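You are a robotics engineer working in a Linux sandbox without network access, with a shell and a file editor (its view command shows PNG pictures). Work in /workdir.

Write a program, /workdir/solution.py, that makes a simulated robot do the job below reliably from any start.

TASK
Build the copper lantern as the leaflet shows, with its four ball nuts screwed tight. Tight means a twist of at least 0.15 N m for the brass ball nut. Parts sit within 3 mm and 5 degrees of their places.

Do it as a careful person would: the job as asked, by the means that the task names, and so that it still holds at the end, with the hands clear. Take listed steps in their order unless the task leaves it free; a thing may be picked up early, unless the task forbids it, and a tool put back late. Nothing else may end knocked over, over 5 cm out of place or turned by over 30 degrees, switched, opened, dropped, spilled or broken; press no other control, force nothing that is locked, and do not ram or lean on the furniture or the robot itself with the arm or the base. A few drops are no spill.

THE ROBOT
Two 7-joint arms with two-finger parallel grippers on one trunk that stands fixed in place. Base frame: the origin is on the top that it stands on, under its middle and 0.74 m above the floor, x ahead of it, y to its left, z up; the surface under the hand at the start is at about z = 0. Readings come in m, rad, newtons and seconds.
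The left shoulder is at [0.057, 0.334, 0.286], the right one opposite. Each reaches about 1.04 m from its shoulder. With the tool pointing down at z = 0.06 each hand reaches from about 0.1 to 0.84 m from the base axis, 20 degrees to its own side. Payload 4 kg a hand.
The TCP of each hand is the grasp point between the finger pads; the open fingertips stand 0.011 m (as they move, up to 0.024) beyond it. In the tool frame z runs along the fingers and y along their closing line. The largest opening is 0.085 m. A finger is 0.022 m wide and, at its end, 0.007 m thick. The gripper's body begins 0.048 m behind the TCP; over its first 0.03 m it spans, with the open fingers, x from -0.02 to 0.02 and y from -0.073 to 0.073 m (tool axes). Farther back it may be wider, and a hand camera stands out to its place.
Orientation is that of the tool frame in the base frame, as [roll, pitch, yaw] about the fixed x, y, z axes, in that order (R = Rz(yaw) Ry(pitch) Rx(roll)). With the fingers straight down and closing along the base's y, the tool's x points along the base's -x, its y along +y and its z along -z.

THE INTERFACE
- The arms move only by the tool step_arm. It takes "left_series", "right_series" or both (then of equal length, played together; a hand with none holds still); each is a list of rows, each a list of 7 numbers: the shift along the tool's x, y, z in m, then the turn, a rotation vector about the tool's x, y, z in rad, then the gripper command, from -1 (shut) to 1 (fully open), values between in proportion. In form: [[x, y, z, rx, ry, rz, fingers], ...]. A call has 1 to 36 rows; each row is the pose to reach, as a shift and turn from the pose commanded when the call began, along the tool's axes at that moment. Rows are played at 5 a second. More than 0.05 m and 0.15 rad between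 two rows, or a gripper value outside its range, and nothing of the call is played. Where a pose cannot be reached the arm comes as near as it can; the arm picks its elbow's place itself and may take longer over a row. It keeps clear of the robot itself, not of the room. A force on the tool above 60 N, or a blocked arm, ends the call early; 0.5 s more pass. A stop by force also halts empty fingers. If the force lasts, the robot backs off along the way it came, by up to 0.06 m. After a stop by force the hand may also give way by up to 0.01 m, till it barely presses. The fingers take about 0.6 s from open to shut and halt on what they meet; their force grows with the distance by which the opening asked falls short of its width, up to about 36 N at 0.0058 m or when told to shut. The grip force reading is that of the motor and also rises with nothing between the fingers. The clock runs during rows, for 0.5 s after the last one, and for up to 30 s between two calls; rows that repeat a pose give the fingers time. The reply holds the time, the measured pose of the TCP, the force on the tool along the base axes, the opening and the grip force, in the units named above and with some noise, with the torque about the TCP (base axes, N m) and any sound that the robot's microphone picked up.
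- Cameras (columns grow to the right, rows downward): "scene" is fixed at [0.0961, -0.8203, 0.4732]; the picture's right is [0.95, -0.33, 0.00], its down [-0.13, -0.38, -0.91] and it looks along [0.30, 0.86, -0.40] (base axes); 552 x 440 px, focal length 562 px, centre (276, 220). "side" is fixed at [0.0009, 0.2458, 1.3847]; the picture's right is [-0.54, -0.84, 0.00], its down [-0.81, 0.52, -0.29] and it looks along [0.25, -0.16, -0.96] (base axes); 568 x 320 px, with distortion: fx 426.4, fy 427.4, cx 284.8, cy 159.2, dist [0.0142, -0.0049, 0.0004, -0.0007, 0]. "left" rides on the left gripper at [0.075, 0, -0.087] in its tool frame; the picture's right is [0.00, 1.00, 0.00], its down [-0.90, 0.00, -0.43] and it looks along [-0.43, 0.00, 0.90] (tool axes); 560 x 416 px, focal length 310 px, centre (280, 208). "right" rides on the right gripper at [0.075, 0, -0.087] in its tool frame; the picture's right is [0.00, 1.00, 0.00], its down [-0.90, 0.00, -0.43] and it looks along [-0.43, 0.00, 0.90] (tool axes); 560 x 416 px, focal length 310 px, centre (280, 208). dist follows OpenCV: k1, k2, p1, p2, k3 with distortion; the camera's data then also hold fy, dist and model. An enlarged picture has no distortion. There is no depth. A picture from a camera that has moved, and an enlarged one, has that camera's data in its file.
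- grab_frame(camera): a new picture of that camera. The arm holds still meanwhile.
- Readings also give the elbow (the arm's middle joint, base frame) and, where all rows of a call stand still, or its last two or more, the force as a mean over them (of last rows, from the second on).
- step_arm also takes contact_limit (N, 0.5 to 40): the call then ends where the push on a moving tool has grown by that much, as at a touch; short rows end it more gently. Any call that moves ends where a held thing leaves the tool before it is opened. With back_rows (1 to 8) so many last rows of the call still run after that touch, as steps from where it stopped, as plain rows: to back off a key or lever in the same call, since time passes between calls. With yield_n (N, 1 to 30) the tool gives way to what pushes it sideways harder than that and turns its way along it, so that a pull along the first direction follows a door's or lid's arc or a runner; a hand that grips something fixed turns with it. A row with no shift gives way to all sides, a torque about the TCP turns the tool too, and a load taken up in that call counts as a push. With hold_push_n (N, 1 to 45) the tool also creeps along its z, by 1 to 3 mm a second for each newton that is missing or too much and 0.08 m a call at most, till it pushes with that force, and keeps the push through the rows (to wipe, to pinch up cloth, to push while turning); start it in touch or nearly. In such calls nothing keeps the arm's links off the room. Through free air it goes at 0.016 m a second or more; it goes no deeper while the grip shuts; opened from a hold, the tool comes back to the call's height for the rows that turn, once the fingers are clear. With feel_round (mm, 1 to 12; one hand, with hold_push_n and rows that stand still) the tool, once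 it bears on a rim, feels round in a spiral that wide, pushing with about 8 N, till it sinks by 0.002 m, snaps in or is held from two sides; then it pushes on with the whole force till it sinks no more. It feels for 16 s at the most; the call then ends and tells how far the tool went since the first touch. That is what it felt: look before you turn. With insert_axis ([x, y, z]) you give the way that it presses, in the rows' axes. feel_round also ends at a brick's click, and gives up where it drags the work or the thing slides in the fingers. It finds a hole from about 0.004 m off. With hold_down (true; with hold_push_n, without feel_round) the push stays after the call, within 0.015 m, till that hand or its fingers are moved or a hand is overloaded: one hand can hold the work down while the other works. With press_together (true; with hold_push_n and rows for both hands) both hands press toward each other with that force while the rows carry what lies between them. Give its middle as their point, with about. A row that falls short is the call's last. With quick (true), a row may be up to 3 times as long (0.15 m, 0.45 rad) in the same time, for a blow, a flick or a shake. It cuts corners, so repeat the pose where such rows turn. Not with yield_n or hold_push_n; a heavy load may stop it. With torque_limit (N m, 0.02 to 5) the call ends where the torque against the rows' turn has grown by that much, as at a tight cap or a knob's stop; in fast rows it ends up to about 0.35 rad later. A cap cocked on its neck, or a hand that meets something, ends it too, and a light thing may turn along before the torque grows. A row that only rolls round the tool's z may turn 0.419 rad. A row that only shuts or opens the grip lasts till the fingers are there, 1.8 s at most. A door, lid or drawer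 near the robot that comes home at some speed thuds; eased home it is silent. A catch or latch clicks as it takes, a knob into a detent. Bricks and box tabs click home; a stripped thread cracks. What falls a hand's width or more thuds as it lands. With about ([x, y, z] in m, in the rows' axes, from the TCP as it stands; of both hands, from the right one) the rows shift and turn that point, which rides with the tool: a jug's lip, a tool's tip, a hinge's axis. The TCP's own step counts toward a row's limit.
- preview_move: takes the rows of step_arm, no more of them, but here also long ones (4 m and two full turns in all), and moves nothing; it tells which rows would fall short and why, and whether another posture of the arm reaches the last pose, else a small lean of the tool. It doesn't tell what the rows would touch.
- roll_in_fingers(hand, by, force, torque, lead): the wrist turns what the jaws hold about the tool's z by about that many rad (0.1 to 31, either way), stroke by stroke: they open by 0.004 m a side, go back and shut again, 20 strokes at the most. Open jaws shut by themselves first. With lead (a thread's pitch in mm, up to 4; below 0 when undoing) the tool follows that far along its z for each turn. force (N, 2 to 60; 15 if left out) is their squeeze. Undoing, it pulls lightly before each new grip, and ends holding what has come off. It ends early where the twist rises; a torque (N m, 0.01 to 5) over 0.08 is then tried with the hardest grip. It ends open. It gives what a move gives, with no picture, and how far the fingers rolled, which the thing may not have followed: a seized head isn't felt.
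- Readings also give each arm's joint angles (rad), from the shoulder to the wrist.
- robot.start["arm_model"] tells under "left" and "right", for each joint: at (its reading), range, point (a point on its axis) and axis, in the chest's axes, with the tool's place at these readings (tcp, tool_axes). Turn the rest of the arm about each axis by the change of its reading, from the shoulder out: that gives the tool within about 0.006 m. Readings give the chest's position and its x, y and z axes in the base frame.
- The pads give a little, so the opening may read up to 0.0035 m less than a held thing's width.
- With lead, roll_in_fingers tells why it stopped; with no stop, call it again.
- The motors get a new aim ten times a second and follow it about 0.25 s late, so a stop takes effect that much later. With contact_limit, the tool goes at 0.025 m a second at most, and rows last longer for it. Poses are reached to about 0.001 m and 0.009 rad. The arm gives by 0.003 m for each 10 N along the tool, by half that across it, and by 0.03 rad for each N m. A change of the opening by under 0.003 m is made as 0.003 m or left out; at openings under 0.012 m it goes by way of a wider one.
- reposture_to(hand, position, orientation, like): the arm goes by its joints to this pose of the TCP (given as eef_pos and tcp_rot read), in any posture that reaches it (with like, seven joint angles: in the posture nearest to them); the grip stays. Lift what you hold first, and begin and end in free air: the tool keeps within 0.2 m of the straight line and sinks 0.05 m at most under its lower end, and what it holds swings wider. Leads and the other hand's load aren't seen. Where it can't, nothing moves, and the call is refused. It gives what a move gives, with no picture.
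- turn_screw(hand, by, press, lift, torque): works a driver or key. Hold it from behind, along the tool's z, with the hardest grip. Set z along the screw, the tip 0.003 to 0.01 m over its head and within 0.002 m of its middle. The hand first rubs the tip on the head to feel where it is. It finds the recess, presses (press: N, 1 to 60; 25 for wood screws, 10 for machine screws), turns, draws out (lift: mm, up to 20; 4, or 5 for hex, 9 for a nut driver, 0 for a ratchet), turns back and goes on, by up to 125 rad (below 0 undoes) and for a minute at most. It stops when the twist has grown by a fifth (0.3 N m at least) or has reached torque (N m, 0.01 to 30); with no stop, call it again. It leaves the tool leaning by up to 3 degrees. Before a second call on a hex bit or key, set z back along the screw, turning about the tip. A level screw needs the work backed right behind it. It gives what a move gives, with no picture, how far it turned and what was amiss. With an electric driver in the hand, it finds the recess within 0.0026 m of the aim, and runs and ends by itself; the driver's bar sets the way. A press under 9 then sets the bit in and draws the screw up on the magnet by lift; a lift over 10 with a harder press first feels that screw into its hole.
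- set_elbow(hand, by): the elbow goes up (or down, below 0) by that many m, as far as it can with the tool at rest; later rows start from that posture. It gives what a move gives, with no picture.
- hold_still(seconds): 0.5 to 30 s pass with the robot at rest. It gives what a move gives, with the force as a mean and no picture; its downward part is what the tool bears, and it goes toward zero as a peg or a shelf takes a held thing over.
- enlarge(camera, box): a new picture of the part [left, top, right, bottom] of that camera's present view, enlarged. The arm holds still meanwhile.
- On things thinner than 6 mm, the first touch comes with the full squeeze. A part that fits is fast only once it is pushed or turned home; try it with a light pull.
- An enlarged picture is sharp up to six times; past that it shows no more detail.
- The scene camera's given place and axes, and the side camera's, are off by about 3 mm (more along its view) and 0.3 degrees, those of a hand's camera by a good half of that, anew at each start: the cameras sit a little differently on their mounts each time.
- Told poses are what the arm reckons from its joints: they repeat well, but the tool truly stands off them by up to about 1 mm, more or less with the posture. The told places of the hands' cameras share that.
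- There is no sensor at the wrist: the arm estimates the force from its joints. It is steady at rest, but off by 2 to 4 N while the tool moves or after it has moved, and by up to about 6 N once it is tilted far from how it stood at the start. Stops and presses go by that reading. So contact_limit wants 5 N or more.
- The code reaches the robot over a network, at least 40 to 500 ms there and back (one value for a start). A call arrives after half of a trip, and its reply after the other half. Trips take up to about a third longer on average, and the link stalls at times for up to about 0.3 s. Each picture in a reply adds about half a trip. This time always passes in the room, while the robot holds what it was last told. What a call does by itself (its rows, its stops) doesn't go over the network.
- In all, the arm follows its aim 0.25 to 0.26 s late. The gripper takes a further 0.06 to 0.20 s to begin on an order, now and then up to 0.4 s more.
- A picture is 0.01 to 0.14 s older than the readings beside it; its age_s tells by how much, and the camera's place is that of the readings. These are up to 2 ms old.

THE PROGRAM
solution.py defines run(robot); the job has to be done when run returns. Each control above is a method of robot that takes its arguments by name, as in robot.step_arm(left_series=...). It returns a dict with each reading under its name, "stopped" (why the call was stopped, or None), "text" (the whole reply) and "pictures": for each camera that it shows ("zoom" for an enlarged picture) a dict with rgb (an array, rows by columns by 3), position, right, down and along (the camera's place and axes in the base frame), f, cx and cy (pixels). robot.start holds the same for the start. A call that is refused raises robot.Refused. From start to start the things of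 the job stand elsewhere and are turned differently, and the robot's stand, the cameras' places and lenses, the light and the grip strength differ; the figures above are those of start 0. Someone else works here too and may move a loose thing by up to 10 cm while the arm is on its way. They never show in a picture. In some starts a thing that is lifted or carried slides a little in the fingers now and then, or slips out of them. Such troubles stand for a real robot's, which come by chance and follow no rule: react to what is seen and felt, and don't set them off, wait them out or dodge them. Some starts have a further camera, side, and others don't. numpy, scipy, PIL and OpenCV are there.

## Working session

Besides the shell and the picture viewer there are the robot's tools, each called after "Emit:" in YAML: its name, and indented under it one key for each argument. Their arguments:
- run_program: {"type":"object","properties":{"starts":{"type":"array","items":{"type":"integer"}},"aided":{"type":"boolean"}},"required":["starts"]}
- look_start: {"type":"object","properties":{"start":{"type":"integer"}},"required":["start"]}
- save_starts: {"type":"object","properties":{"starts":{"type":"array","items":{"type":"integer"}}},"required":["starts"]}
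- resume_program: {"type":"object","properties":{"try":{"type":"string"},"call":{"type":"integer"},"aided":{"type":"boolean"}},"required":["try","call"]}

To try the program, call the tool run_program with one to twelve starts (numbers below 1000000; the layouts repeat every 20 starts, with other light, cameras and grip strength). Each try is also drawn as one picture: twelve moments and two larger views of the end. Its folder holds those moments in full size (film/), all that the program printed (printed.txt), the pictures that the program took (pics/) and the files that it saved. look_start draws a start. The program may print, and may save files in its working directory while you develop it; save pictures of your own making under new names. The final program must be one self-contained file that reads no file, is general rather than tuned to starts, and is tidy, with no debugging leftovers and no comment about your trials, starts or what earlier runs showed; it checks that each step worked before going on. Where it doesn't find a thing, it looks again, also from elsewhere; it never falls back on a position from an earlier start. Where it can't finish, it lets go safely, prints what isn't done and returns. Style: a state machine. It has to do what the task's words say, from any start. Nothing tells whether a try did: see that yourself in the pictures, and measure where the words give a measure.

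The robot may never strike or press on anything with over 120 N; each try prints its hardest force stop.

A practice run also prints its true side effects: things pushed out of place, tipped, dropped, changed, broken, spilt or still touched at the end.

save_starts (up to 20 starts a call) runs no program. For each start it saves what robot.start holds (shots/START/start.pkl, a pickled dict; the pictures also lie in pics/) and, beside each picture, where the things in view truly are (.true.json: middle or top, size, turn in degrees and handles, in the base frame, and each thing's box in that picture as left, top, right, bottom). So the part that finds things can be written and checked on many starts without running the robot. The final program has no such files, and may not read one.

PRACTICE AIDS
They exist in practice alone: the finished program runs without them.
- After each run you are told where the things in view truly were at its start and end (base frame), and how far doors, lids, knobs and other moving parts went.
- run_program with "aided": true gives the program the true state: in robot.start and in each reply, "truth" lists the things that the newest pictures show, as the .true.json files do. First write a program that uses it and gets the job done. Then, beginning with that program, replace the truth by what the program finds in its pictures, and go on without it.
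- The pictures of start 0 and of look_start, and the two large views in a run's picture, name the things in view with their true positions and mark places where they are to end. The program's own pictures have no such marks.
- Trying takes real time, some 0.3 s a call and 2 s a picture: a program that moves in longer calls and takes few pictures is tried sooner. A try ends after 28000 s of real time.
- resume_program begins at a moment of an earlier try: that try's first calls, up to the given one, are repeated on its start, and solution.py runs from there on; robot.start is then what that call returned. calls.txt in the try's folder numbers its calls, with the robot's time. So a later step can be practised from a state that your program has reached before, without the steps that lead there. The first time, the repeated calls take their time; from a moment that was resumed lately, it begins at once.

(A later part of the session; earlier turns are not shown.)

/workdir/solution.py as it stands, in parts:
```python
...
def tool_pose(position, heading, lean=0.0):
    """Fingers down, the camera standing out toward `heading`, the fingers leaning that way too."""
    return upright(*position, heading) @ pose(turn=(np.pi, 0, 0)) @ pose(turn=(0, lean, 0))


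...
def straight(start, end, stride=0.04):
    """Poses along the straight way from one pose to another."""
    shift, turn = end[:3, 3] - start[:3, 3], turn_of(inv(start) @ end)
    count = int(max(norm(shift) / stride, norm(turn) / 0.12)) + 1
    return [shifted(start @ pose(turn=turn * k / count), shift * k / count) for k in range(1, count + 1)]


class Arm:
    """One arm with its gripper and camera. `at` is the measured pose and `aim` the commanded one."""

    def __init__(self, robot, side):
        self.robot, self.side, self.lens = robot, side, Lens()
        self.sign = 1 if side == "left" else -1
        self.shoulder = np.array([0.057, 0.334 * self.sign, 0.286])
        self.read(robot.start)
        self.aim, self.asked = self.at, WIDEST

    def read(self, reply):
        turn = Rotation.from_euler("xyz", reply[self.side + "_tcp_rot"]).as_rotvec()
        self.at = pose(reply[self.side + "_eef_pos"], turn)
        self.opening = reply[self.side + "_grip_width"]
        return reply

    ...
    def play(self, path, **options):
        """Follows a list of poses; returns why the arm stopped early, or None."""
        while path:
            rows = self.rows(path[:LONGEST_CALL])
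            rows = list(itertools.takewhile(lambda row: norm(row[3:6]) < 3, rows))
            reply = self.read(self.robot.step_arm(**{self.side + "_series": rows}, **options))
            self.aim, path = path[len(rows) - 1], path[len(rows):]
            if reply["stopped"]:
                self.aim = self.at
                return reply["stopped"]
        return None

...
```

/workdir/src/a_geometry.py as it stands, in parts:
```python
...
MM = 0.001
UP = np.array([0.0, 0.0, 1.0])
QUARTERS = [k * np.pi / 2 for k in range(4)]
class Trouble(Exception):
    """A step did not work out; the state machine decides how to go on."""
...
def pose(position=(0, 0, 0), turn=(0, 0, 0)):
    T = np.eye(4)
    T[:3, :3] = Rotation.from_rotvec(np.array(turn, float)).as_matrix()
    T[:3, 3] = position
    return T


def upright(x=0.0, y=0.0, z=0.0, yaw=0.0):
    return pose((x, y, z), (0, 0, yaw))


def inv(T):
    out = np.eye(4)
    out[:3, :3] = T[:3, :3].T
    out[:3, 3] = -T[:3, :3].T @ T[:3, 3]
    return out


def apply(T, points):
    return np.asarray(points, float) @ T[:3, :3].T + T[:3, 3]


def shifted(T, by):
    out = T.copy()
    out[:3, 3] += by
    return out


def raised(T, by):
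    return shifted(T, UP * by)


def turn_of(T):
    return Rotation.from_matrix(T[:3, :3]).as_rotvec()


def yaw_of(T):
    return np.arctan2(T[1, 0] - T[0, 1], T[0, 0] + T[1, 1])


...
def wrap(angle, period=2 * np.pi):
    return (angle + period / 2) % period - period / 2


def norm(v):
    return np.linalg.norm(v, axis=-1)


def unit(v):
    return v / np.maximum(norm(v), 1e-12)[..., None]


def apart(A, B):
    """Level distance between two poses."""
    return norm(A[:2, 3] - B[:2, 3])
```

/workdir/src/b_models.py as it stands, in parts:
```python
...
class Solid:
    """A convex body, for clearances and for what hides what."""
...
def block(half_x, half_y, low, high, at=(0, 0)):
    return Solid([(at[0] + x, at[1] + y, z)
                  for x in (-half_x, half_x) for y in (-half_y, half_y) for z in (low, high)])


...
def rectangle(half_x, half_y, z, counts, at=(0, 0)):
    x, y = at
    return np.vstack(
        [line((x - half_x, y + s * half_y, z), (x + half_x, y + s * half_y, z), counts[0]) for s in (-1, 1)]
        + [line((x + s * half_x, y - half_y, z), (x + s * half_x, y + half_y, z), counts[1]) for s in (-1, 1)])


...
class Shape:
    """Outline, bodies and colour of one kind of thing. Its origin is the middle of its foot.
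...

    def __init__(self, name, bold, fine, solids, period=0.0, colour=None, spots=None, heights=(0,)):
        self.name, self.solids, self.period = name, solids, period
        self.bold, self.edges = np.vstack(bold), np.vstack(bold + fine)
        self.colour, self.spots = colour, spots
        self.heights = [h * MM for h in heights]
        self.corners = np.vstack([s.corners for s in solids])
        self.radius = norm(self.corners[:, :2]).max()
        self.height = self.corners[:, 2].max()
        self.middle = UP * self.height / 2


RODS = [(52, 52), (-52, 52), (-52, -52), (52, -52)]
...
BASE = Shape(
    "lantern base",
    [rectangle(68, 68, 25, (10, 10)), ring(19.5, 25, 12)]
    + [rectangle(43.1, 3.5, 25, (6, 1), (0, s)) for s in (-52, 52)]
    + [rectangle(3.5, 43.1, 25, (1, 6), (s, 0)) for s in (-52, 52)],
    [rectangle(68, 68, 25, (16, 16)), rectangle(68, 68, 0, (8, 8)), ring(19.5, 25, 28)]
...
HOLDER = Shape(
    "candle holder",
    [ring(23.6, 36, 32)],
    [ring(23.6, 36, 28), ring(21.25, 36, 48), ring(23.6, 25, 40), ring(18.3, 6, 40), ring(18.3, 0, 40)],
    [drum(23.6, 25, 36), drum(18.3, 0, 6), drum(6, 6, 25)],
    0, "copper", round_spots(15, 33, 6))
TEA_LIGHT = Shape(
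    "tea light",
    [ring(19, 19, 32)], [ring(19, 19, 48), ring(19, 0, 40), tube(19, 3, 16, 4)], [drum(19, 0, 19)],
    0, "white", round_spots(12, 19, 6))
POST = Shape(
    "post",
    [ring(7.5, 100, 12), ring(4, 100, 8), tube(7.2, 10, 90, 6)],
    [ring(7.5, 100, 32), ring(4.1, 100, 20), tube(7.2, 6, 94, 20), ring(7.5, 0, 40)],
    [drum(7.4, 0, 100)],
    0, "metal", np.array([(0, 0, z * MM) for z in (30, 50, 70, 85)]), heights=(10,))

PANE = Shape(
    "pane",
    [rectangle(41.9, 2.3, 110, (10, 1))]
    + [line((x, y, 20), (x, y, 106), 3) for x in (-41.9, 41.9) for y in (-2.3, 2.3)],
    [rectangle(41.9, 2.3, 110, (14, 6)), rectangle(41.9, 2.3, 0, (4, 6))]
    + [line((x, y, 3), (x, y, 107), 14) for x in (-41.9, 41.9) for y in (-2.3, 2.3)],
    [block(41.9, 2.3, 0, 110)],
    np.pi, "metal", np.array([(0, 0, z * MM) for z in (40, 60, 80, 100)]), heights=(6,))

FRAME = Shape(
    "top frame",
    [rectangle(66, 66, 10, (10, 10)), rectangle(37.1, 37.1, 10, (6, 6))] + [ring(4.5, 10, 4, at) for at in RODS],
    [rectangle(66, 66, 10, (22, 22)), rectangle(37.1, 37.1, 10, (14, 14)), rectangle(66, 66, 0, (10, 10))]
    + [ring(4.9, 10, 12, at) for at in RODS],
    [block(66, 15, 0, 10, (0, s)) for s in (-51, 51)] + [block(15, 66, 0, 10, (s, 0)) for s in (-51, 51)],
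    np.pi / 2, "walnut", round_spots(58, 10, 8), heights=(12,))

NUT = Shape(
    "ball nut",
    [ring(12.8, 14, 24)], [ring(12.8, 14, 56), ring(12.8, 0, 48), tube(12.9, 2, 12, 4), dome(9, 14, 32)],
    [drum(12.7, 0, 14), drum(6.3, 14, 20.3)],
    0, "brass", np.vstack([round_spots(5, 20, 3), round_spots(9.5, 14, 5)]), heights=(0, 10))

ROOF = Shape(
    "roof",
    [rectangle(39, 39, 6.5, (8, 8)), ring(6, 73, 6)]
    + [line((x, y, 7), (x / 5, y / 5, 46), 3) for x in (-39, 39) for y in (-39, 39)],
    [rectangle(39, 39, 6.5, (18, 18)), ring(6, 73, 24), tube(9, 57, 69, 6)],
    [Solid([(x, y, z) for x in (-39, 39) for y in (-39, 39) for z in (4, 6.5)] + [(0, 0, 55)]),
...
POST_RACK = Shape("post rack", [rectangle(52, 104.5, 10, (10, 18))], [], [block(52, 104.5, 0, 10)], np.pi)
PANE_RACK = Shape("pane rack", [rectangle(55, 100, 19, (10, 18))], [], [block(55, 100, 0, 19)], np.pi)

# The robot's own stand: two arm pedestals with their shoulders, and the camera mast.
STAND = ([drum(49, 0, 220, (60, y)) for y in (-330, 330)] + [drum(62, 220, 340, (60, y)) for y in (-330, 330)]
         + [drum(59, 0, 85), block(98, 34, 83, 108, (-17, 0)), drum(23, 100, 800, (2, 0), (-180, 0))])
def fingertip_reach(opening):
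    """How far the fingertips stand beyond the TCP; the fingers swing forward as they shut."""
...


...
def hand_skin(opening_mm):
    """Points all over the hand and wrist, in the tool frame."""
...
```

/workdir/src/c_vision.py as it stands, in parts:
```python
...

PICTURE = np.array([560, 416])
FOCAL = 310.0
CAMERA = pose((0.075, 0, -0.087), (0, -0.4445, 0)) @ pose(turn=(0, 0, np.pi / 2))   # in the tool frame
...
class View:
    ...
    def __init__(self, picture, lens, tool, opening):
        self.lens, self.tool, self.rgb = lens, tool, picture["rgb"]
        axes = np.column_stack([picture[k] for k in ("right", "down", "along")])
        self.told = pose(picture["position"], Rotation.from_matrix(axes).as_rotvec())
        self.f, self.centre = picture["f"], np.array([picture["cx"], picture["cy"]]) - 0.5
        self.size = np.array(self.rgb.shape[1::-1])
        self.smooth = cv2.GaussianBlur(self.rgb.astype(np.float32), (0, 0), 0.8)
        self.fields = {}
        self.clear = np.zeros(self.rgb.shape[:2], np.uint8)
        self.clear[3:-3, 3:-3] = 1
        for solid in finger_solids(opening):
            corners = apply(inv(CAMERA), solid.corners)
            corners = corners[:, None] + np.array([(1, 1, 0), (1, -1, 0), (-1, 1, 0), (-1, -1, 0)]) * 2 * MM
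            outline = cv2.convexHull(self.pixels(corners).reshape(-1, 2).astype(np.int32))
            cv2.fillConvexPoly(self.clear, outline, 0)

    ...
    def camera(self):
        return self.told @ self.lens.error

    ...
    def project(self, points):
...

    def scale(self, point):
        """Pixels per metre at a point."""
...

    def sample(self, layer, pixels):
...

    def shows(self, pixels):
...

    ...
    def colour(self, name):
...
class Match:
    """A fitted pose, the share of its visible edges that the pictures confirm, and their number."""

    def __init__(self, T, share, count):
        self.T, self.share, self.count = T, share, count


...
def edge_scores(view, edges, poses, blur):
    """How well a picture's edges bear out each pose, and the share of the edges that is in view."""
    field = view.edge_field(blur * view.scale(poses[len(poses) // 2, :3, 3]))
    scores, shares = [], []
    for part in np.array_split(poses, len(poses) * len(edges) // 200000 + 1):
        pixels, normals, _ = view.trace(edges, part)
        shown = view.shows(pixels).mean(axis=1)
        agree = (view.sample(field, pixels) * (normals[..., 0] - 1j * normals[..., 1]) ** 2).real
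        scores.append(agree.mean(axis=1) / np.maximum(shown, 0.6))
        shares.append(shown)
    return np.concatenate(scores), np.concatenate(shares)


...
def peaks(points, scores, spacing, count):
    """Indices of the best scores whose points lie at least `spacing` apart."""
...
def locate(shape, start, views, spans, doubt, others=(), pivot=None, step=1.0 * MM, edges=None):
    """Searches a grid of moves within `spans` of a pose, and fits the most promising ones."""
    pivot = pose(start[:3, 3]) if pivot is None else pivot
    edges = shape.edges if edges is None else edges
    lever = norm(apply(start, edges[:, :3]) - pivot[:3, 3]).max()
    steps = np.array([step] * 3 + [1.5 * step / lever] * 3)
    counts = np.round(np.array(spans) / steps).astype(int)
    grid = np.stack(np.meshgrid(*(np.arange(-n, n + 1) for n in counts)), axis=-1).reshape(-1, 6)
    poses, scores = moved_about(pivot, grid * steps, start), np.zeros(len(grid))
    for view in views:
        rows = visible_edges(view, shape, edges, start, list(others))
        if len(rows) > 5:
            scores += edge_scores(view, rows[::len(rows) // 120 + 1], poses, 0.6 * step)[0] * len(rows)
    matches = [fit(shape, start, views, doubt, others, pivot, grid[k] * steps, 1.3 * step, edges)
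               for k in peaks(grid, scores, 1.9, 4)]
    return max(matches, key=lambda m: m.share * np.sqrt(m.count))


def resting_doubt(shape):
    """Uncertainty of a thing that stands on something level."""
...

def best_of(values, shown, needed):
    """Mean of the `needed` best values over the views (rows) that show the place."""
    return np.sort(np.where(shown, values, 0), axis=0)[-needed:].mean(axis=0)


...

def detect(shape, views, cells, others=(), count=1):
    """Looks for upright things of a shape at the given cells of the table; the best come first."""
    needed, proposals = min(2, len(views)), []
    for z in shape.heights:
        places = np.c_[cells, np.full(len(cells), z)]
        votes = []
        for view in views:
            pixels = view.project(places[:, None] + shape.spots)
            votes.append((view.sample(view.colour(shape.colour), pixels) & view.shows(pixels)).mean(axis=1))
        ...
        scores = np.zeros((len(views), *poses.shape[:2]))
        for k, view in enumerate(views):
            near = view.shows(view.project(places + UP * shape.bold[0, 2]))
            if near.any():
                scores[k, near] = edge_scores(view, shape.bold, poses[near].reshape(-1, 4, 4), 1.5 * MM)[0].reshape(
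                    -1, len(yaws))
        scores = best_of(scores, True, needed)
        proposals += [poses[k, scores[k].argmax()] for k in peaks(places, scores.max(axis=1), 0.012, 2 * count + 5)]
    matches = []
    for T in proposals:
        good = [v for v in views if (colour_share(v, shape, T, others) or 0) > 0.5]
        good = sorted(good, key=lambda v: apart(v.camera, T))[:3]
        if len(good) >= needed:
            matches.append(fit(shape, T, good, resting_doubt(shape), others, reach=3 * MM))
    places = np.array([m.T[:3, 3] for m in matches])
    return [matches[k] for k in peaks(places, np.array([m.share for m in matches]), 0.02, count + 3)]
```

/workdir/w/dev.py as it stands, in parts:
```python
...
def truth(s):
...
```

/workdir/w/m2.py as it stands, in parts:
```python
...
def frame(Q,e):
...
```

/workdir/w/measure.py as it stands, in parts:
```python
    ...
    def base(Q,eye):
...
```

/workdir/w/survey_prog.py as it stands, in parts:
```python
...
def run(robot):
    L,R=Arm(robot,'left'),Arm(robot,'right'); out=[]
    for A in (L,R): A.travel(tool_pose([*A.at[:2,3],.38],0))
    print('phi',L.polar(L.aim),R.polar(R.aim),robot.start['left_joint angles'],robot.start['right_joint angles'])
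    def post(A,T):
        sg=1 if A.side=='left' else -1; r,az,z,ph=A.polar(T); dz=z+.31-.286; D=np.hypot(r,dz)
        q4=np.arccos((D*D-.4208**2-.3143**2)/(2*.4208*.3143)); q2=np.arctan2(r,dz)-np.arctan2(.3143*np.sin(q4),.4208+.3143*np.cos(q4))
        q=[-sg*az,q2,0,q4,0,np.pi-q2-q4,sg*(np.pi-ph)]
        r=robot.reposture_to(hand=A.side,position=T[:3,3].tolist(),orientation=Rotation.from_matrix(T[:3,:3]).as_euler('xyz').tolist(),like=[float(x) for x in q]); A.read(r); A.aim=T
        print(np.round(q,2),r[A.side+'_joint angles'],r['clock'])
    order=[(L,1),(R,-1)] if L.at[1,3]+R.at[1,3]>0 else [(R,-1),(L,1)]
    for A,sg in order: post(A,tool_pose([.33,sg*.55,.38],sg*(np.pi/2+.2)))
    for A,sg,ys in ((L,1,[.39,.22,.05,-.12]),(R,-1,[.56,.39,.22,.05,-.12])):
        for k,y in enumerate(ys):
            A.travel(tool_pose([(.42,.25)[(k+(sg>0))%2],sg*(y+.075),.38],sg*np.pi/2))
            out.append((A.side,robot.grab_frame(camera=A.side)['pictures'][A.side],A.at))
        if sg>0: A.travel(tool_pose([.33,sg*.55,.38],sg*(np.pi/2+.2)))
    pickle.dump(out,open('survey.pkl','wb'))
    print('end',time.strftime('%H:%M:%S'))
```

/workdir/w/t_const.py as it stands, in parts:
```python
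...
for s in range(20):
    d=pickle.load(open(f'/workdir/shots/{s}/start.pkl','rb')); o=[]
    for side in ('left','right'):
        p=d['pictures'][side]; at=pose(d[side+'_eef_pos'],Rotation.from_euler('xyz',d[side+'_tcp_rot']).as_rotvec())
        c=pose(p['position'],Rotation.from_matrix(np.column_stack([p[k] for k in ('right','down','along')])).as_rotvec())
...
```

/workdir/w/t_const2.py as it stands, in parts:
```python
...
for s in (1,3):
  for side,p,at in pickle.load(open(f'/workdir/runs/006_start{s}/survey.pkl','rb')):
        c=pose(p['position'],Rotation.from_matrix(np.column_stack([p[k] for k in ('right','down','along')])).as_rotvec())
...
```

```bash
cd /workdir && cat > src/d_arm.py <<'E'


# ---------------------------------------------------------------- arms

UPPER_ARM, FOREARM, HAND_LENGTH = 0.4208, 0.3143, 0.31
WIDEST = 0.085
LONGEST_CALL = 36
SETTLING_ROWS = 4


def tool_pose(position, heading, lean=0.0):
    """Fingers down, the camera standing out toward `heading`, the fingers leaning that way too."""
    return upright(*position, heading) @ pose(turn=(np.pi, 0, 0)) @ pose(turn=(0, lean, 0))


def heading_of(tool):
    return np.arctan2(tool[0, 1], -tool[1, 1])


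def lean_of(tool):
    return np.arctan2(tool[2, 0], -tool[2, 2])


def straight(start, end, stride=0.04):
    """Poses along the straight way from one pose to another."""
    shift, turn = end[:3, 3] - start[:3, 3], turn_of(inv(start) @ end)
    count = int(max(norm(shift) / stride, norm(turn) / 0.12)) + 1
    return [shifted(start @ pose(turn=turn * k / count), shift * k / count) for k in range(1, count + 1)]


def nearest_on(path, T):
    """The pose on a path that lies nearest to T."""
    options = []
    for a, b in zip(path, path[1:]):
        way = b[:3, 3] - a[:3, 3]
        share = np.clip((T[:3, 3] - a[:3, 3]) @ way / max(way @ way, 1e-12), 0, 1)
        options.append(shifted(a @ pose(turn=share * turn_of(inv(a) @ b)), share * way))
    return min(options, key=lambda option: mismatch(option, T))


def mismatch(A, B):
    """One length for how far two poses differ in place and turn."""
    return norm(A[:3, 3] - B[:3, 3]) + 0.1 * norm(turn_of(inv(A) @ B))


class Arm:
    """One arm with its gripper and camera. `at` is the measured pose and `aim` the commanded one."""

    def __init__(self, robot, side):
        self.robot, self.side = robot, side
        self.sign = 1 if side == "left" else -1
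        self.shoulder = np.array([0.057, 0.334 * self.sign, 0.286])
        self.read(robot.start)
        self.aim, self.asked = self.at, WIDEST
        self.lens = Lens(robot.start["pictures"][side], self.at)
        self.parking = tool_pose((0.33, 0.55 * self.sign, 0.38), -self.sign * (np.pi / 2 - 0.2))

    def read(self, reply):
        turn = Rotation.from_euler("xyz", reply[self.side + "_tcp_rot"]).as_rotvec()
        self.at = pose(reply[self.side + "_eef_pos"], turn)
        self.opening = reply[self.side + "_grip_width"]
        self.joints = np.array(reply[self.side + "_joint angles"])
        return reply

    # ------------------------------------------------------------ reach

    def posture(self, tool):
        """Joint angles for a pose with the elbow on top, and the span from shoulder to wrist."""
        wrist = tool[:3, 3] - HAND_LENGTH * tool[:3, 2] - self.shoulder
        azimuth, span = np.arctan2(wrist[1], wrist[0]), norm(wrist)
        elbow = np.arccos(np.clip((span ** 2 - UPPER_ARM ** 2 - FOREARM ** 2) / (2 * UPPER_ARM * FOREARM), -1, 1))
        lift = np.arccos(wrist[2] / span) - np.arctan2(FOREARM * np.sin(elbow), UPPER_ARM + FOREARM * np.cos(elbow))
        hand = inv(upright(yaw=azimuth) @ pose(turn=(0, lift + elbow, 0))) @ tool
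        swivel = wrap(np.arctan2(hand[1, 2], hand[0, 2]), np.pi)
        hand = upright(yaw=-swivel) @ hand
        bend, roll = np.arctan2(hand[0, 2], hand[2, 2]), np.arctan2(-hand[1, 0], -hand[1, 1])
        return np.array([-azimuth, lift, 0, elbow, swivel, bend, roll]) * ([self.sign, 1] * 4)[:7], span

    def strain(self, tool):
        """How near a pose comes to the arm's limits: 0 at ease, infinite out of reach."""
        joints, span = self.posture(tool)
        spare = np.array([(span - 0.252) / 0.03, (0.722 - span) / 0.04, (1.95 - abs(joints[5])) / 0.3,
                          (2.85 - abs(joints[6])) / 0.4, (1.3 - abs(joints[4])) / 0.8, (2.1 - abs(joints[0])) / 0.3])
        return np.inf if spare.min() < 0 else (np.maximum(1 - spare, 0) ** 2).sum()

    def way(self, start, end):
        """A path through free air that keeps off the shoulder and never winds the wrist past its stop."""
        ends = []
        for tool in (start, end):
            x, y, _ = tool[:3, 3] - HAND_LENGTH * tool[:3, 2] - self.shoulder
            azimuth = np.arctan2(y, x)
            ends.append((np.hypot(x, y), azimuth, tool[2, 3], wrap(heading_of(tool) - azimuth), lean_of(tool)))
        first, last = np.array(ends)
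        sweep, nearest = last[1] - first[1], min(first[0], last[0], 0.32)

        def between(share):
            radius, azimuth, z, twist, lean = first + (last - first) * share
            radius = max(radius * np.cos(sweep / 2) / max(np.cos((share - 0.5) * sweep), 1e-3), nearest)
            tool = tool_pose((0, 0, z), azimuth + twist, lean)
            tool[:2, 3] = self.shoulder[:2] + radius * np.array([np.cos(azimuth), np.sin(azimuth)])
            return shifted(tool, HAND_LENGTH * tool[:3, 2] * (1, 1, 0))

        for count in itertools.count(2, 2):
            shares = np.linspace(0, 1, count + 1)[1:-1]
            path = [between(s - np.sin(2 * np.pi * s) / (4 * np.pi)) for s in shares] + [end]
            steps = [inv(a) @ b for a, b in zip([start] + path, path)]
            if all(norm(D[:3, 3]) < 0.047 and norm(turn_of(D)) < 0.145 for D in steps) or count > 200:
                return path

    def can_follow(self, stations):
        """Asks the robot whether the arm gets through these poses, one after the other."""
        ways = [self.way(a, b) for a, b in zip([self.aim] + stations, stations)]
        path = [T for way in ways for T in way[::-(len(way) // (LONGEST_CALL // len(ways)) + 1)][::-1]]
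        try:
            reply = self.robot.preview_move(**{self.side + "_series": self.rows(path)})
        except self.robot.Refused:
            return True
        return "every row is in reach" in reply["text"]

    # ------------------------------------------------------------ moves

    def rows(self, path):
        steps = [inv(self.aim) @ T for T in path]
        return [[*D[:3, 3].tolist(), *turn_of(D).tolist(), 2 * self.asked / WIDEST - 1] for D in steps]

    def play(self, path, **options):
        """Follows a list of poses; returns why the arm stopped early, or None."""
        while path:
            rows = list(itertools.takewhile(lambda row: norm(row[3:6]) < 3, self.rows(path[:LONGEST_CALL])))
            played, path = [self.aim] + path[:len(rows)], path[len(rows):]
            reply = self.read(self.robot.step_arm(**{self.side + "_series": rows}, **options))
            self.aim = nearest_on(played, self.at) if reply["stopped"] else played[-1]
            if mismatch(self.aim, self.at) > 0.008:
                self.aim = self.at
                return reply["stopped"] or "the arm fell short"
            if reply["stopped"]:
                return reply["stopped"]
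        return None

    def follow(self, path, **options):
        stop = self.play(path, **options)
        if stop:
            raise Trouble(f"{self.side} arm: {stop}")

    def swing(self, tool):
        """Goes through free air and comes to rest."""
        self.follow(self.way(self.aim, tool) + [tool] * SETTLING_ROWS)

    def slide(self, tool, stride=0.03):
        """Goes straight and comes to rest."""
        self.follow(straight(self.aim, tool, stride) + [tool] * SETTLING_ROWS)

    def feel(self, tool, stride, force):
        """Goes straight until the hand meets this force; returns whether it did."""
        stop = self.play(straight(self.aim, tool, stride) + [tool] * SETTLING_ROWS, contact_limit=force)
        if stop and "as much as was asked" not in stop:
            raise Trouble(f"{self.side} arm: {stop}")
        return bool(stop)

    def rise_to(self, z):
        """Goes straight up, gently at first."""
        if z > self.aim[2, 3] + 0.002:
            eased = raised(self.aim, min(z - self.aim[2, 3], 0.016))
            self.follow(straight(self.aim, eased, 0.0045) + straight(eased, raised(eased, z - eased[2, 3]), 0.025))

    def grip(self, opening):
        self.asked = opening
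        self.follow([self.aim] * 4)

    def park(self):
        """Goes out of the other arm's way, and puts the elbow back on top."""
        if mismatch(self.aim, self.parking) < 0.01:
            return
        self.asked = WIDEST
        self.swing(self.parking)
        if np.abs(self.joints - self.posture(self.parking)[0]).max() > 0.6:
            self.unwind()

    def unwind(self):
        self.read(self.robot.reposture_to(
            hand=self.side, position=self.parking[:3, 3].tolist(), like=self.posture(self.parking)[0].tolist(),
            orientation=Rotation.from_matrix(self.parking[:3, :3]).as_euler("xyz").tolist()))
        self.aim = self.parking

    def look(self, points=None, margin=0.01):
        """A picture of the hand camera, enlarged round some points if they are given."""
        whole = self.lens.size
        corner, size = np.zeros(2), whole
        if points is not None:
            seen = apply(inv(self.at @ self.lens.mount @ self.lens.error), points)
            depths = np.maximum(seen[:, 2:], 0.03)
            low = np.clip(((seen[:, :2] - margin) / depths).min(axis=0) * self.lens.f + whole / 2, 0, whole)
            high = np.clip(((seen[:, :2] + margin) / depths).max(axis=0) * self.lens.f + whole / 2, 0, whole)
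            size = whole * np.clip(((high - low) / whole).max(), 1 / 5, 1)
            corner = np.clip((low + high - size) / 2, 0, whole - size)
        reply = self.robot.enlarge(camera=self.side, box=[round(v) for v in (*corner, *(corner + size))])
        return View(reply["pictures"]["zoom"], self.lens, self.opening)
E
python3 - <<'E'
import re
p='/workdir/src/c_vision.py'; s=open(p).read()
old=s[s.index('PICTURE = '):s.index('        self.f, self.centre =')]
new='''def camera_pose(picture):
    axes = np.column_stack([picture[k] for k in ("right", "down", "along")])
    return pose(picture["position"], Rotation.from_matrix(axes).as_rotvec())


class Lens:
    """One hand camera: its told mount, and the mounting error and colour cast found for it."""

    def __init__(self, picture, tool):
        self.mount = inv(tool) @ camera_pose(picture)
        self.f, self.size = picture["f"], np.array(picture["rgb"].shape[1::-1])
        self.error = np.eye(4)
        self.table_colours = []


class View:
    """One picture of a hand camera, with the hand's pose at that moment."""

    def __init__(self, picture, lens, opening):
        self.lens, self.rgb, self.told = lens, picture["rgb"], camera_pose(picture)
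        self.tool = self.told @ inv(lens.mount)
'''
s=s.replace(old,new).replace("apply(inv(CAMERA), solid.corners)","apply(inv(lens.mount @ lens.error), solid.corners)")
s+='''

def calibrate(lens, views, T):
    """Finds a camera's mounting error from views of the base under several headings."""
    marks = np.array([(x, y, z) for x, y in RODS for z in (25, 145)]) * MM
    for spans, doubt in (((6 * MM, 6 * MM, 0, 0, 0, 0.04), 0.02), ((0,) * 6, 0.01)):
        matches = [locate(BASE, T, [view], spans, [0.01, 0.01, 0.004, doubt, doubt, 0.1], step=1.5 * MM)
                   for view in views]
        seen = [(view, view.project(apply(m.T, marks))) for view, m in zip(views, matches) if m.share > 0.5]
        if len(seen) < 3:
            raise Trouble("the base did not show well enough to check the camera")

        def misses(x):
            lens.error = pose(x[:3], x[3:6])
            points = apply(T @ pose(x[6:9], x[9:]), marks)
            sizes = [(view.project(points) - pixels).ravel() / view.scale(T[:3, 3]) for view, pixels in seen]
            return np.r_[np.concatenate(sizes) / (0.4 * MM), x[:3] / (2 * MM), x[3:6] / 0.004,
                         (x[8] + T[2, 3]) / (0.2 * MM), x[9:11] / 0.002]

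        x = least_squares(misses, np.zeros(12), x_scale=1e-3, loss="soft_l1").x
        if np.median(np.abs(misses(x))) > 1.5:
            lens.error = np.eye(4)
            raise Trouble("the views of the base disagree")
        T = upright(*apply(T, x[6:9])[:2], 0, yaw_of(T) + x[11])
    return T
'''
open(p,'w').write(s)
E
cd w && cat > t_post.py <<'E'
from dev import *
np.set_printoptions(precision=2,suppress=True,linewidth=200)
d=pickle.load(open('/workdir/shots/19/start.pkl','rb'))
class R: start=d
def fk(side,q):
    m=d['arm_model'][side]; T=pose(m['tcp']); T[:3,:3]=np.array(m['tool_axes']).T
    for k in range(6,-1,-1):
        p=np.array(m['point'][k]); T=pose(p,np.array(m['axis'][k])*(q[k]-m['at'][k]))@pose(-p)@T
    return raised(T,.2857)
for side in ('left','right'):
    A=Arm(R,side)
    for T in (A.parking,tool_pose((.4,.1,.1),.5,.3),tool_pose((.4,-.1,.2),-1.5,-.4),tool_pose((.3,0,.2),2,.2)):
        q,span=A.posture(T); print(side,q,round(span,3),'mis',round(mismatch(fk(side,q),T),4),round(A.strain(T),2),round(heading_of(T),2),round(lean_of(T),2),len(A.way(A.parking,T)))
E
python3 t_post.py
```

```text
left [-0.67  0.08  0.    1.54  0.    1.52  2.04] 0.533 mis 0.0063 0.0 -1.37 0.0 2
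left [ 0.81  0.5   0.    2.03  0.53  0.6  -1.76] 0.398 mis 0.0053 0.0 0.5 0.3 20
left [1.01 0.96 0.   0.74 0.19 1.79 0.5 ] 0.686 mis 0.0053 0.23 -1.5 -0.4 22
left [ 0.97  0.49  0.    1.59  0.04  1.26 -2.98] 0.521 mis 0.0053 inf 2.0 0.2 36
right [-0.67  0.08 -0.    1.54 -0.    1.52  2.04] 0.533 mis 0.0064 0.0 1.37 0.0 2
right [ 0.98  0.64 -0.    1.73  0.28  0.51 -0.71] 0.483 mis 0.0049 0.0 0.5 0.3 22
right [ 0.31  0.31 -0.    1.96 -0.53  0.85 -1.46] 0.42 mis 0.0058 0.0 -1.5 -0.4 30
right [ 0.8   0.32 -0.    1.87 -0.24  0.89  1.34] 0.444 mis 0.0054 0.0 2.0 0.2 18
```

```bash
cd /workdir && python3 - <<'E'
p='/workdir/src/c_vision.py'; s=open(p).read()
old=s[s.index('def detect('):s.index('    matches = []\n    for T in proposals')]
new='''def detect(shape, views, places, others=(), count=1):
    """Looks for upright things of a shape with their feet at the given places; the best come first."""
    needed, votes = min(2, len(views)), []
    for view in views:
        pixels = view.project(places[:, None] + shape.spots)
        votes.append((view.sample(view.colour(shape.colour), pixels) & view.shows(pixels)).mean(axis=1))
    places = places[best_of(np.array(votes), needed) > 0.7]
    yaws = np.arange(0, shape.period, 4.5 * MM / shape.radius) if shape.period else [0]
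    poses = np.tile([upright(yaw=a) for a in yaws], (len(places), 1, 1, 1))
    poses[..., :3, 3] = places[:, None]
    scores = np.zeros((len(views), *poses.shape[:2]))
    for k, view in enumerate(views):
        near = view.shows(view.project(places + UP * shape.bold[0, 2]))
        if near.any():
            scores[k, near] = edge_scores(view, shape.bold, poses[near].reshape(-1, 4, 4), 1.5 * MM).reshape(
                -1, len(yaws))
    scores = best_of(scores, needed)
    proposals = [poses[k, scores[k].argmax()] for k in peaks(places, scores.max(axis=1), 0.012, 3 * count + 5)]
'''
s=s.replace(old,new)
s=s.replace('''def best_of(values, shown, needed):
    """Mean of the `needed` best values over the views (rows) that show the place."""
    return np.sort(np.where(shown, values, 0), axis=0)[-needed:].mean(axis=0)''','''def best_of(values, needed):
    """Mean of the `needed` best values over the views (rows)."""
    return np.sort(values, axis=0)[-needed:].mean(axis=0)''')
s=s.replace('''    """How well a picture's edges bear out each pose, and the share of the edges that is in view."""''','''    """How well a picture's edges bear out each pose."""''')
s=s.replace("    scores, shares = [], []\n","    scores = []\n").replace("        shares.append(shown)\n    return np.concatenate(scores), np.concatenate(shares)","    return np.concatenate(scores)")
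s=s.replace("poses, 0.6 * step)[0] * len(rows)","poses, 0.6 * step) * len(rows)")
open(p,'w').write(s)
p='/workdir/src/b_models.py'; s=open(p).read()
s=s.replace('''PANE_RACK = Shape("pane rack", [rectangle(55, 100, 19, (10, 18))], [], [block(55, 100, 0, 19)], np.pi)
''','''PANE_RACK = Shape("pane rack", [rectangle(55, 100, 19, (10, 18))], [], [block(55, 100, 0, 19)], np.pi)
FRAME_REST = Shape("frame rest", [rectangle(8, 36, 12, (1, 14))], [], [block(8, 60, 0, 12)], np.pi)
''')
open(p,'w').write(s)
E
cat > src/e_world.py <<'E'


# ---------------------------------------------------------------- the leaflet

ALL_ROUND = np.arange(24) * np.pi / 12
LEANS = np.radians([0, 10, -10, 20, -20, 30, -30])
CLEAR_HEIGHT = 0.175        # whatever travels keeps above this


class Job:
    """One step of the leaflet: where its parts go and how they are handled (given in mm).

    `seats` are (x, y, z, yaw) on the base, and `entry` is how far above its seat a part can first
    touch. `grips` are (x, y, fingertip height, heading) on the part, across `width`.
    """

    def __init__(self, shape, seats, entry, width, grips, squeeze=0.0, may_lean=True):
        self.shape, self.entry, self.width, self.squeeze = shape, entry * MM, width * MM, squeeze * MM
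        self.seats = [upright(x * MM, y * MM, z * MM, yaw) for x, y, z, yaw in seats]
        self.grip_places, self.leans = grips, LEANS if may_lean else LEANS[:1]
        self.straddle = self.width + 16 * MM
        self.turns = np.arange(0, 6.2, shape.period) if shape.period else ALL_ROUND

    def grips(self, lean):
        """Poses of the tool in the part's frame."""
        pad, corner = 6 * MM, 11 * MM * abs(np.sin(lean))
        back = pose((0, 0, pad - fingertip_reach(self.width)))
        return [tool_pose((x * MM, y * MM, tip * MM + pad * np.cos(lean) + corner), heading, lean) @ back
                for x, y, tip, heading in self.grip_places]


def all_round(tip):
    return [(0, 0, tip, heading) for heading in ALL_ROUND]


LEAFLET = [
    Job(HOLDER, [(0, 0, 20, 0)], 5, 47.2, all_round(13)),
    Job(TEA_LIGHT, [(0, 0, 47, 0)], 9, 38, all_round(11), squeeze=35, may_lean=False),
    Job(POST, [(x, y, 25, 0) for x, y in RODS], 120, 15, all_round(67)),
    Job(PANE, [(52 * np.sin(a), -52 * np.cos(a), 19, a) for a in QUARTERS], 6, 4.6,
        [(0, 0, 78, heading) for heading in (0, np.pi)]),
    Job(FRAME, [(0, 0, 125, 0)], 20, 30,
        [(51 * np.sin(a), -51 * np.cos(a), -6, a + flip) for a in QUARTERS for flip in (0, np.pi)]),
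    Job(NUT, [(*RODS[k], 135, 0) for k in (0, 2, 1, 3)], 10, 25.4, all_round(2.5), may_lean=False),
    Job(ROOF, [(0, 0, 131, 0)], 4, 18, all_round(50)),
]
JOBS = {job.shape: job for job in LEAFLET}


# ---------------------------------------------------------------- what is on the table

TABLE_CORNER = np.array([-0.08, -0.8, 0.0])
TABLE_CELLS = np.mgrid[-0.08:0.70:0.003, -0.8:0.62:0.003].reshape(2, -1).T
VOXEL, VOXEL_COUNTS = 0.008, (98, 178, 38)
ROWS = {POST: (POST_RACK, 52 * MM, (-32 * MM, 32 * MM)), PANE: (PANE_RACK, 48 * MM, (0,))}


class Thing:
    """A part or a rack. `seat` is its pose on the base once it is fitted."""

    def __init__(self, shape, T):
        self.shape, self.T, self.seat = shape, T, None

    @property
    def corners(self):
        return apply(self.T, self.shape.corners)

    def gap(self, points):
        local = apply(inv(self.T), points)
        return np.min([solid.gap(local) for solid in self.shape.solids], axis=0)

    def covers(self, cells, margin):
        """Which cells of the table lie within a margin of its outline, seen from above."""
        outline = ConvexHull(self.corners[:, :2]).equations
        return (cells @ outline[:, :2].T + outline[:, 2]).max(axis=1) < margin


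def best_row(matches, spacing):
    """The row of four evenly spaced places that the matches bear out best, or None."""
    places, shares = np.array([m.T[:2, 3] for m in matches]), np.array([m.share for m in matches])
    rows = [a + np.outer(first + np.arange(4), unit(b - a) * spacing)
            for a, b in itertools.permutations(places, 2) if abs(norm(b - a) - spacing) < 5 * MM
            for first in (-2, -1, 0)]
    return max(rows, default=None,
               key=lambda row: (shares * np.maximum(1 - (norm(row[:, None] - places) / 0.012) ** 2, 0)).max(1).sum())


def crowding(gap):
    return (max(0.016 - gap, 0) / 0.01) ** 2


class World:
    """The things found so far, and the room that unknown things may take up."""

    def __init__(self):
        self.base, self.things, self.mistaken = None, [], []
        self.room = None

    def all_of(self, shape):
        return [thing for thing in self.things if thing.shape is shape]

    def loose(self, shape):
        return [thing for thing in self.all_of(shape) if thing.seat is None]

    def fitted(self):
        return [thing for thing in self.things if thing.seat is not None]

    def free_seats(self, job):
        taken = [thing.seat for thing in self.all_of(job.shape) if thing.seat is not None]
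        return [seat for seat in job.seats if all(apart(seat, other) > 0.01 for other in taken)]

    def bodies(self, but=()):
        return [(thing.shape.solids, thing.T, 0.7 * MM) for thing in self.things if thing not in but]

    def move_base(self, T):
        self.base.T = T
        for thing in self.fitted():
            thing.T = T @ thing.seat

    def lantern(self):
        """The base with all that is fitted, as one shape. Panes have play, so they only hide."""
        edges, solids = [BASE.edges], list(BASE.solids)
        for thing in self.fitted():
            rows = thing.shape.edges if thing.shape is FRAME else thing.shape.edges[::2]
            solids += [Solid(apply(thing.seat, solid.corners) / MM) for solid in thing.shape.solids]
            if thing.shape is not PANE:
                edges.append(np.c_[apply(thing.seat, rows[:, :3]), rows[:, 3:6] @ thing.seat[:3, :3].T, rows[:, 6]])
        return Shape("lantern", edges, [], solids, BASE.period)

    # ------------------------------------------------------------ taking stock

    def places(self, shape, cells):
        """Where a part of this shape could stand: on the free table, or on its own rack."""
        for other, T in self.mistaken:
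            cells = cells[(norm(cells - T[:2, 3]) > 0.012) | (other is not shape)]
        heights = np.zeros(len(cells))
        for thing in self.things:
            if thing.shape is POST_RACK and shape in (NUT, POST) or thing.shape is PANE_RACK and shape is PANE:
                heights[thing.covers(cells, 0)] = shape.stored_at
            elif thing.shape is FRAME_REST and shape is FRAME:
                heights[thing.covers(cells, 0.02)] = shape.stored_at
            else:
                heights[thing.covers(cells, 0.005)] = np.nan
        if shape in (POST, PANE, FRAME) and not self.all_of({POST: POST_RACK, PANE: PANE_RACK}.get(shape, FRAME_REST)):
            heights += shape.stored_at
        return np.c_[cells, heights][~np.isnan(heights)]

    def find(self, shape, views, cells=TABLE_CELLS):
        """Adds the parts of a shape that are still missing, as far as the views show them."""
        missing = len(JOBS[shape].seats) - len(self.all_of(shape))
        if missing <= 0:
            return
        matches = [m for m in detect(shape, views, self.places(shape, cells), self.bodies(), missing) if m.share > 0.45]
        if shape in ROWS and not self.all_of(ROWS[shape][0]):
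            matches = self.find_rack(shape, matches, views)
        self.things += [Thing(shape, m.T) for m in matches[:missing]]
        if shape is FRAME and matches and not self.all_of(FRAME_REST):
            self.find_frame_rest(matches[0].T, views)

    def find_rack(self, shape, matches, views):
        """Adds the rack under a row of parts; returns the matches with those of the row first."""
        rack, spacing, offsets = ROWS[shape]
        row = best_row(matches, spacing) if len(matches) > 1 else None
        if row is None:
            return matches
        x, y = row[-1] - row[0]
        guesses = [upright(*row.mean(axis=0), 0, np.arctan2(y, x) + np.pi / 2) @ pose((x0, 0, 0)) for x0 in offsets]
        best = max((locate(rack, T, views, (3 * MM, 3 * MM, 0, 0, 0, 0.04), resting_doubt(rack), step=1.5 * MM)
                    for T in guesses), key=lambda m: m.share)
        self.things.append(Thing(rack, best.T))
        return sorted(matches, key=lambda m: norm(row - m.T[:2, 3]).min() > 0.01)

    def find_frame_rest(self, T, views):
        """The frame lies on a bar that runs across its window one way or the other."""
        def bare(rest):
            spots = apply(rest, [(0, y * MM, 12 * MM) for y in (-28, -22, 22, 28)])
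            return sum(view.sample(view.colour("table"), view.project(spots)).sum()
                       for view in views if view.shows(view.project(spots)).all())

        self.things.append(Thing(FRAME_REST, min((upright(*T[:2, 3], 0, yaw_of(T) + a) for a in QUARTERS[:2]),
                                                 key=bare)))

    def map_room(self, views):
        """Whatever no camera saw through, down to the table or to a known thing, counts as taken."""
        centres = TABLE_CORNER + VOXEL * (np.indices(VOXEL_COUNTS).reshape(3, -1).T + 0.5)
        known = [solid.corners for solid in STAND] + [apply(thing.T, solid.corners)
                                                      for thing in self.things for solid in thing.shape.solids]
        free = np.zeros(len(centres), bool)
        for view in views:
            explained = view.colour("table").astype(np.uint8)
            for corners in known:
                if apply(inv(view.camera), corners)[:, 2].min() > 0.03:
                    cv2.fillConvexPoly(explained, cv2.convexHull(view.project(corners).astype(np.int32)), 1)
            explained = cv2.morphologyEx(explained, cv2.MORPH_CLOSE, np.ones((7, 7), np.uint8))
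            free |= view.sample(explained * view.clear, view.project(centres)) > 0
        taken = np.logical_and.accumulate(~free.reshape(VOXEL_COUNTS), axis=2)
        self.room = VOXEL * (ndimage.distance_transform_edt(~taken) - ndimage.distance_transform_edt(taken) - 0.5)

    # ------------------------------------------------------------ clearance

    def stranger_gap(self, points):
        index = ((points - TABLE_CORNER) / VOXEL).astype(int)
        index = index[((index >= 0) & (index < VOXEL_COUNTS)).all(axis=1)]
        return self.room[tuple(index.T)].min(initial=1)

    def tightness(self, tool, opening, taken):
        """How crowded the hand is at a pose: 0 with room to spare, infinite where it would touch."""
        points = apply(tool, hand_skin(round(opening / MM)))
        low = points[points[:, 2] < 0.23]
        gaps = [np.inf if points[:, 2].min() > 1.5 * MM else 0]
        gaps += [solid.gap(points[::3]).min() - 0.008 for solid in STAND if solid.gap(tool[:3, 3]) < 0.3]
        for thing in self.things:
            near = low[norm(low[:, :2] - thing.T[:2, 3]) < thing.shape.radius + 0.02]
            near = near[near[:, 2] < thing.corners[:, 2].max() + 0.02]
            gap = thing.gap(near).min(initial=1)
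            gaps.append(gap + 0.012 if thing is taken and gap > 2 * MM else gap)
        if min(gaps) < 1.0 * MM:
            return np.inf
        return sum(map(crowding, gaps)) + 2 * crowding(max(self.stranger_gap(points) - 0.01, -0.04))


# ---------------------------------------------------------------- planning

class Plan:
    """Which arm takes which part by which grip, and where it goes: a seat, or a spot on the table."""

    def __init__(self, cost, arm, thing, grip, goal, seat):
        self.cost, self.arm, self.thing, self.grip, self.goal, self.seat = cost, arm, thing, grip, goal, seat


def overhead(foot, grip):
    """The tool's pose with the part straight above `foot`, at travelling height."""
    return raised(foot, CLEAR_HEIGHT - foot[2, 3] + 8 * MM * (grip[2, 3] < 0.02)) @ grip


def viewpoint(foot, grip):
    """Where the goal is looked at from; a part that is held off its middle is moved out of the view."""
    aside = (foot @ grip)[:3, 1] * inv(grip)[1, 3]
    return shifted(overhead(foot, grip), 2.6 * aside)


class Planner:
    """Weighs the ways of moving one of a job's parts."""

    def __init__(self, world, arms, job):
        self.world, self.arms, self.job, self.known = world, arms, job, {}

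    def cost(self, arm, foot, grip, taken=None):
        """What speaks against this arm holding a part at `foot`."""
        tool = foot @ grip
        key = (tool.round(4) + 0.0).tobytes()
        if (arm, key) not in self.known:
            high = [overhead(foot, grip)] + ([] if taken else [viewpoint(foot, grip)])
            self.known[arm, key] = max(arm.strain(T) for T in [tool] + high)
            if self.job.shape is NUT and not taken:
                self.known[arm, key] += abs(arm.posture(tool)[0][6])
        if self.known[arm, key] < np.inf and key not in self.known:
            self.known[key] = self.world.tightness(tool, self.job.straddle, taken)
        return self.known[arm, key] + self.known.get(key, 0)

    def plans(self, things, goals, lean):
        """Goals are (pose, seat) pairs. The cheapest plans come first."""
        plans = []
        for arm, thing in itertools.product(self.arms, things):
            picks = sorted(((self.cost(arm, thing.T, grip, thing), grip) for grip in self.job.grips(lean)),
                           key=lambda pick: pick[0])
            for pick_cost, grip in picks[:8]:
                if pick_cost == np.inf:
                    break
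                ways = [(self.cost(arm, T @ upright(yaw=turn), grip)
                         + 0.05 * abs(wrap(yaw_of(T) + turn - yaw_of(thing.T))), T @ upright(yaw=turn), seat)
                        for T, seat in goals for turn in self.job.turns]
                cost, goal, seat = min(ways, key=lambda way: way[0])
                if cost < np.inf:
                    plans.append(Plan(pick_cost + cost + 4 * abs(lean), arm, thing, grip, goal, seat))
        return sorted(plans, key=lambda plan: plan.cost)

    def direct_plans(self):
        goals = [(self.world.base.T @ seat, seat) for seat in self.world.free_seats(self.job)]
        plans = []
        for lean in self.job.leans:
            if not plans or plans[0].cost > 4 * abs(lean) + 2:
                plans = sorted(plans + self.plans(self.world.loose(self.job.shape), goals, lean), key=lambda p: p.cost)
        return plans
E
sed -i 's/def __init__(self, name, bold, fine, solids, period=0.0, colour=None, spots=None, heights=(0,)):/def __init__(self, name, bold, fine, solids, period=0.0, colour=None, spots=None, stored_at=0):/; s/self.heights = \[h \* MM for h in heights\]/self.stored_at = stored_at * MM/; s/heights=(10,)/stored_at=10/; s/heights=(6,)/stored_at=6/; s/heights=(12,)/stored_at=12/; s/heights=(0, 10)/stored_at=10/' src/b_models.py
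cd w && cat > t_stock.py <<'E'
from dev import *
np.set_printoptions(precision=2,suppress=True,linewidth=200)
ims=[]
for s in (1,3,11,14):
    d=pickle.load(open(f'/workdir/shots/{s}/start.pkl','rb'))
    class R: start=d
    arms={side:Arm(R,side) for side in ('left','right')}
    V=pickle.load(open(f'/workdir/runs/006_start{s}/survey.pkl','rb'))
    views=[View(p,arms[side].lens,.085) for side,p,at in V]; tr=truth(s); print('==',s)
    W=World(); t=time.time()
    W.base=Thing(BASE,detect(BASE,views,np.c_[TABLE_CELLS,np.zeros(len(TABLE_CELLS))])[0].T); W.things.append(W.base)
    for shape in (FRAME,ROOF,PANE,POST,HOLDER,TEA_LIGHT,NUT): W.find(shape,views)
    t1=time.time(); W.map_room(views); print('times',t1-t,time.time()-t1)
    P=np.array([t['centre'][:2] for t in tr]); print(' '.join('%s(%.0f,z%.0f)'%(th.shape.name[:4],1e3*norm(P-th.T[:2,3]).min(),th.T[2,3]*1e3) for th in W.things))
    h=(W.room<0).sum(2)*VOXEL; im=cv2.applyColorMap(np.clip(h/.3*255,0,255).astype(np.uint8),cv2.COLORMAP_JET); im=cv2.resize(im,None,fx=4,fy=4,interpolation=0)
    for th in W.things: cv2.polylines(im,[cv2.convexHull(((th.corners-TABLE_CORNER)[:,1::-1]/VOXEL*4).astype(np.int32))],True,(255,255,255))
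    ims.append(im[::-1,::-1])
    for job in LEAFLET:
        t=time.time(); out=[]
        for k in range(len(job.seats)):
            pl=Planner(W,list(arms.values()),job).direct_plans()
            if not pl: out.append('NONE'); th=W.loose(job.shape)[0]; th.seat=W.free_seats(job)[0]; th.T=W.base.T@th.seat; continue
            p=pl[0]; out.append('%s/%.1f/%.0f'%(p.arm.side[0],p.cost,np.degrees(lean_of(p.grip)))); p.thing.seat=p.seat; p.thing.T=W.base.T@p.seat
        print('  ',job.shape.name,*out,'%.1fs'%(time.time()-t))
cv2.imwrite('a.png',np.vstack([np.hstack(ims[:2]),np.hstack(ims[2:])]))
E
python3 t_stock.py
```

```text
== 1
times 12.505709886550903 0.29689669609069824
lant(2,z-0) top (3,z12) fram(3,z0) roof(2,z1) pane(22,z-1) pane(1,z5) pane(1,z5) pane(2,z4) pane(2,z4) post(43,z0) post(2,z10) post(3,z11) post(3,z11) post(2,z9) cand(2,z-1) tea (2,z-2) ball(3,z1) ball(3,z1) ball(2,z-0) ball(131,z1)
   candle holder l/0.2/0 0.1s
   tea light NONE 0.1s
   post l/0.5/0 r/0.5/0 l/0.5/0 l/0.5/0 1.4s
   pane r/0.6/0 r/0.6/0 r/1.3/-10 r/1.0/-10 0.1s
   top frame l/0.9/0 0.1s
   ball nut l/1.8/0 r/1.8/0 l/2.1/0 NONE 1.2s
   roof r/0.0/0 0.1s
== 3
times 14.454545736312866 0.2844579219818115
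lant(2,z2) top (2,z11) fram(2,z0) roof(2,z3) pane(22,z3) pane(2,z8) pane(2,z7) pane(2,z7) pane(2,z8) post(40,z0) post(2,z11) post(2,z9) post(3,z9) post(2,z9) cand(1,z-0) tea (1,z2) ball(2,z2) ball(3,z8) ball(2,z2) ball(89,z0)
   candle holder r/1.1/10 0.1s
   tea light r/2.0/0 0.1s
   post l/0.5/0 r/0.5/0 l/0.5/0 l/0.5/0 1.3s
   pane r/0.5/0 r/0.9/0 r/1.4/-10 r/0.9/-10 0.1s
   top frame r/1.0/0 0.0s
   ball nut l/1.8/0 r/4.0/0 NONE NONE 1.0s
   roof r/0.0/0 0.1s
== 11
times 13.758913278579712 0.30901408195495605
lant(3,z-1) top (1,z12) fram(1,z0) roof(2,z0) pane(21,z-1) pane(2,z5) pane(3,z4) pane(3,z4) pane(3,z4) post(40,z1) post(2,z10) post(1,z11) post(2,z11) post(2,z11) cand(3,z-0) tea (4,z-2) ball(51,z11) ball(2,z1) ball(3,z1) ball(3,z-0)
   candle holder l/0.2/0 0.1s
   tea light l/1.3/0 0.1s
   post l/0.5/0 l/0.5/0 l/0.5/0 l/0.5/0 1.3s
   pane r/0.6/0 l/0.6/0 l/0.6/0 l/0.3/0 0.1s
   top frame l/0.9/0 0.0s
   ball nut l/1.9/0 r/4.3/0 l/7.2/0 NONE 0.9s
   roof r/0.0/0 0.1s
== 14
times 15.003795862197876 0.31383204460144043
lant(1,z1) top (1,z12) fram(1,z0) roof(0,z2) pane(24,z1) pane(1,z5) pane(1,z6) pane(1,z5) pane(0,z6) post(41,z1) post(0,z10) post(1,z11) post(1,z11) post(0,z11) cand(1,z-0) tea (1,z-0) ball(0,z0) ball(1,z11) ball(1,z0) ball(106,z0)
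   candle holder l/0.3/0 0.1s
   tea light NONE 0.0s
   post l/0.5/0 l/0.5/0 l/0.5/0 l/0.5/0 1.4s
   pane l/1.5/0 r/2.3/10 r/1.6/-10 r/1.4/-10 0.1s
   top frame l/1.8/0 0.0s
   ball nut l/1.9/0 r/1.9/0 l/2.3/0 l/4.9/0 1.3s
   roof r/0.0/0 0.1s
```

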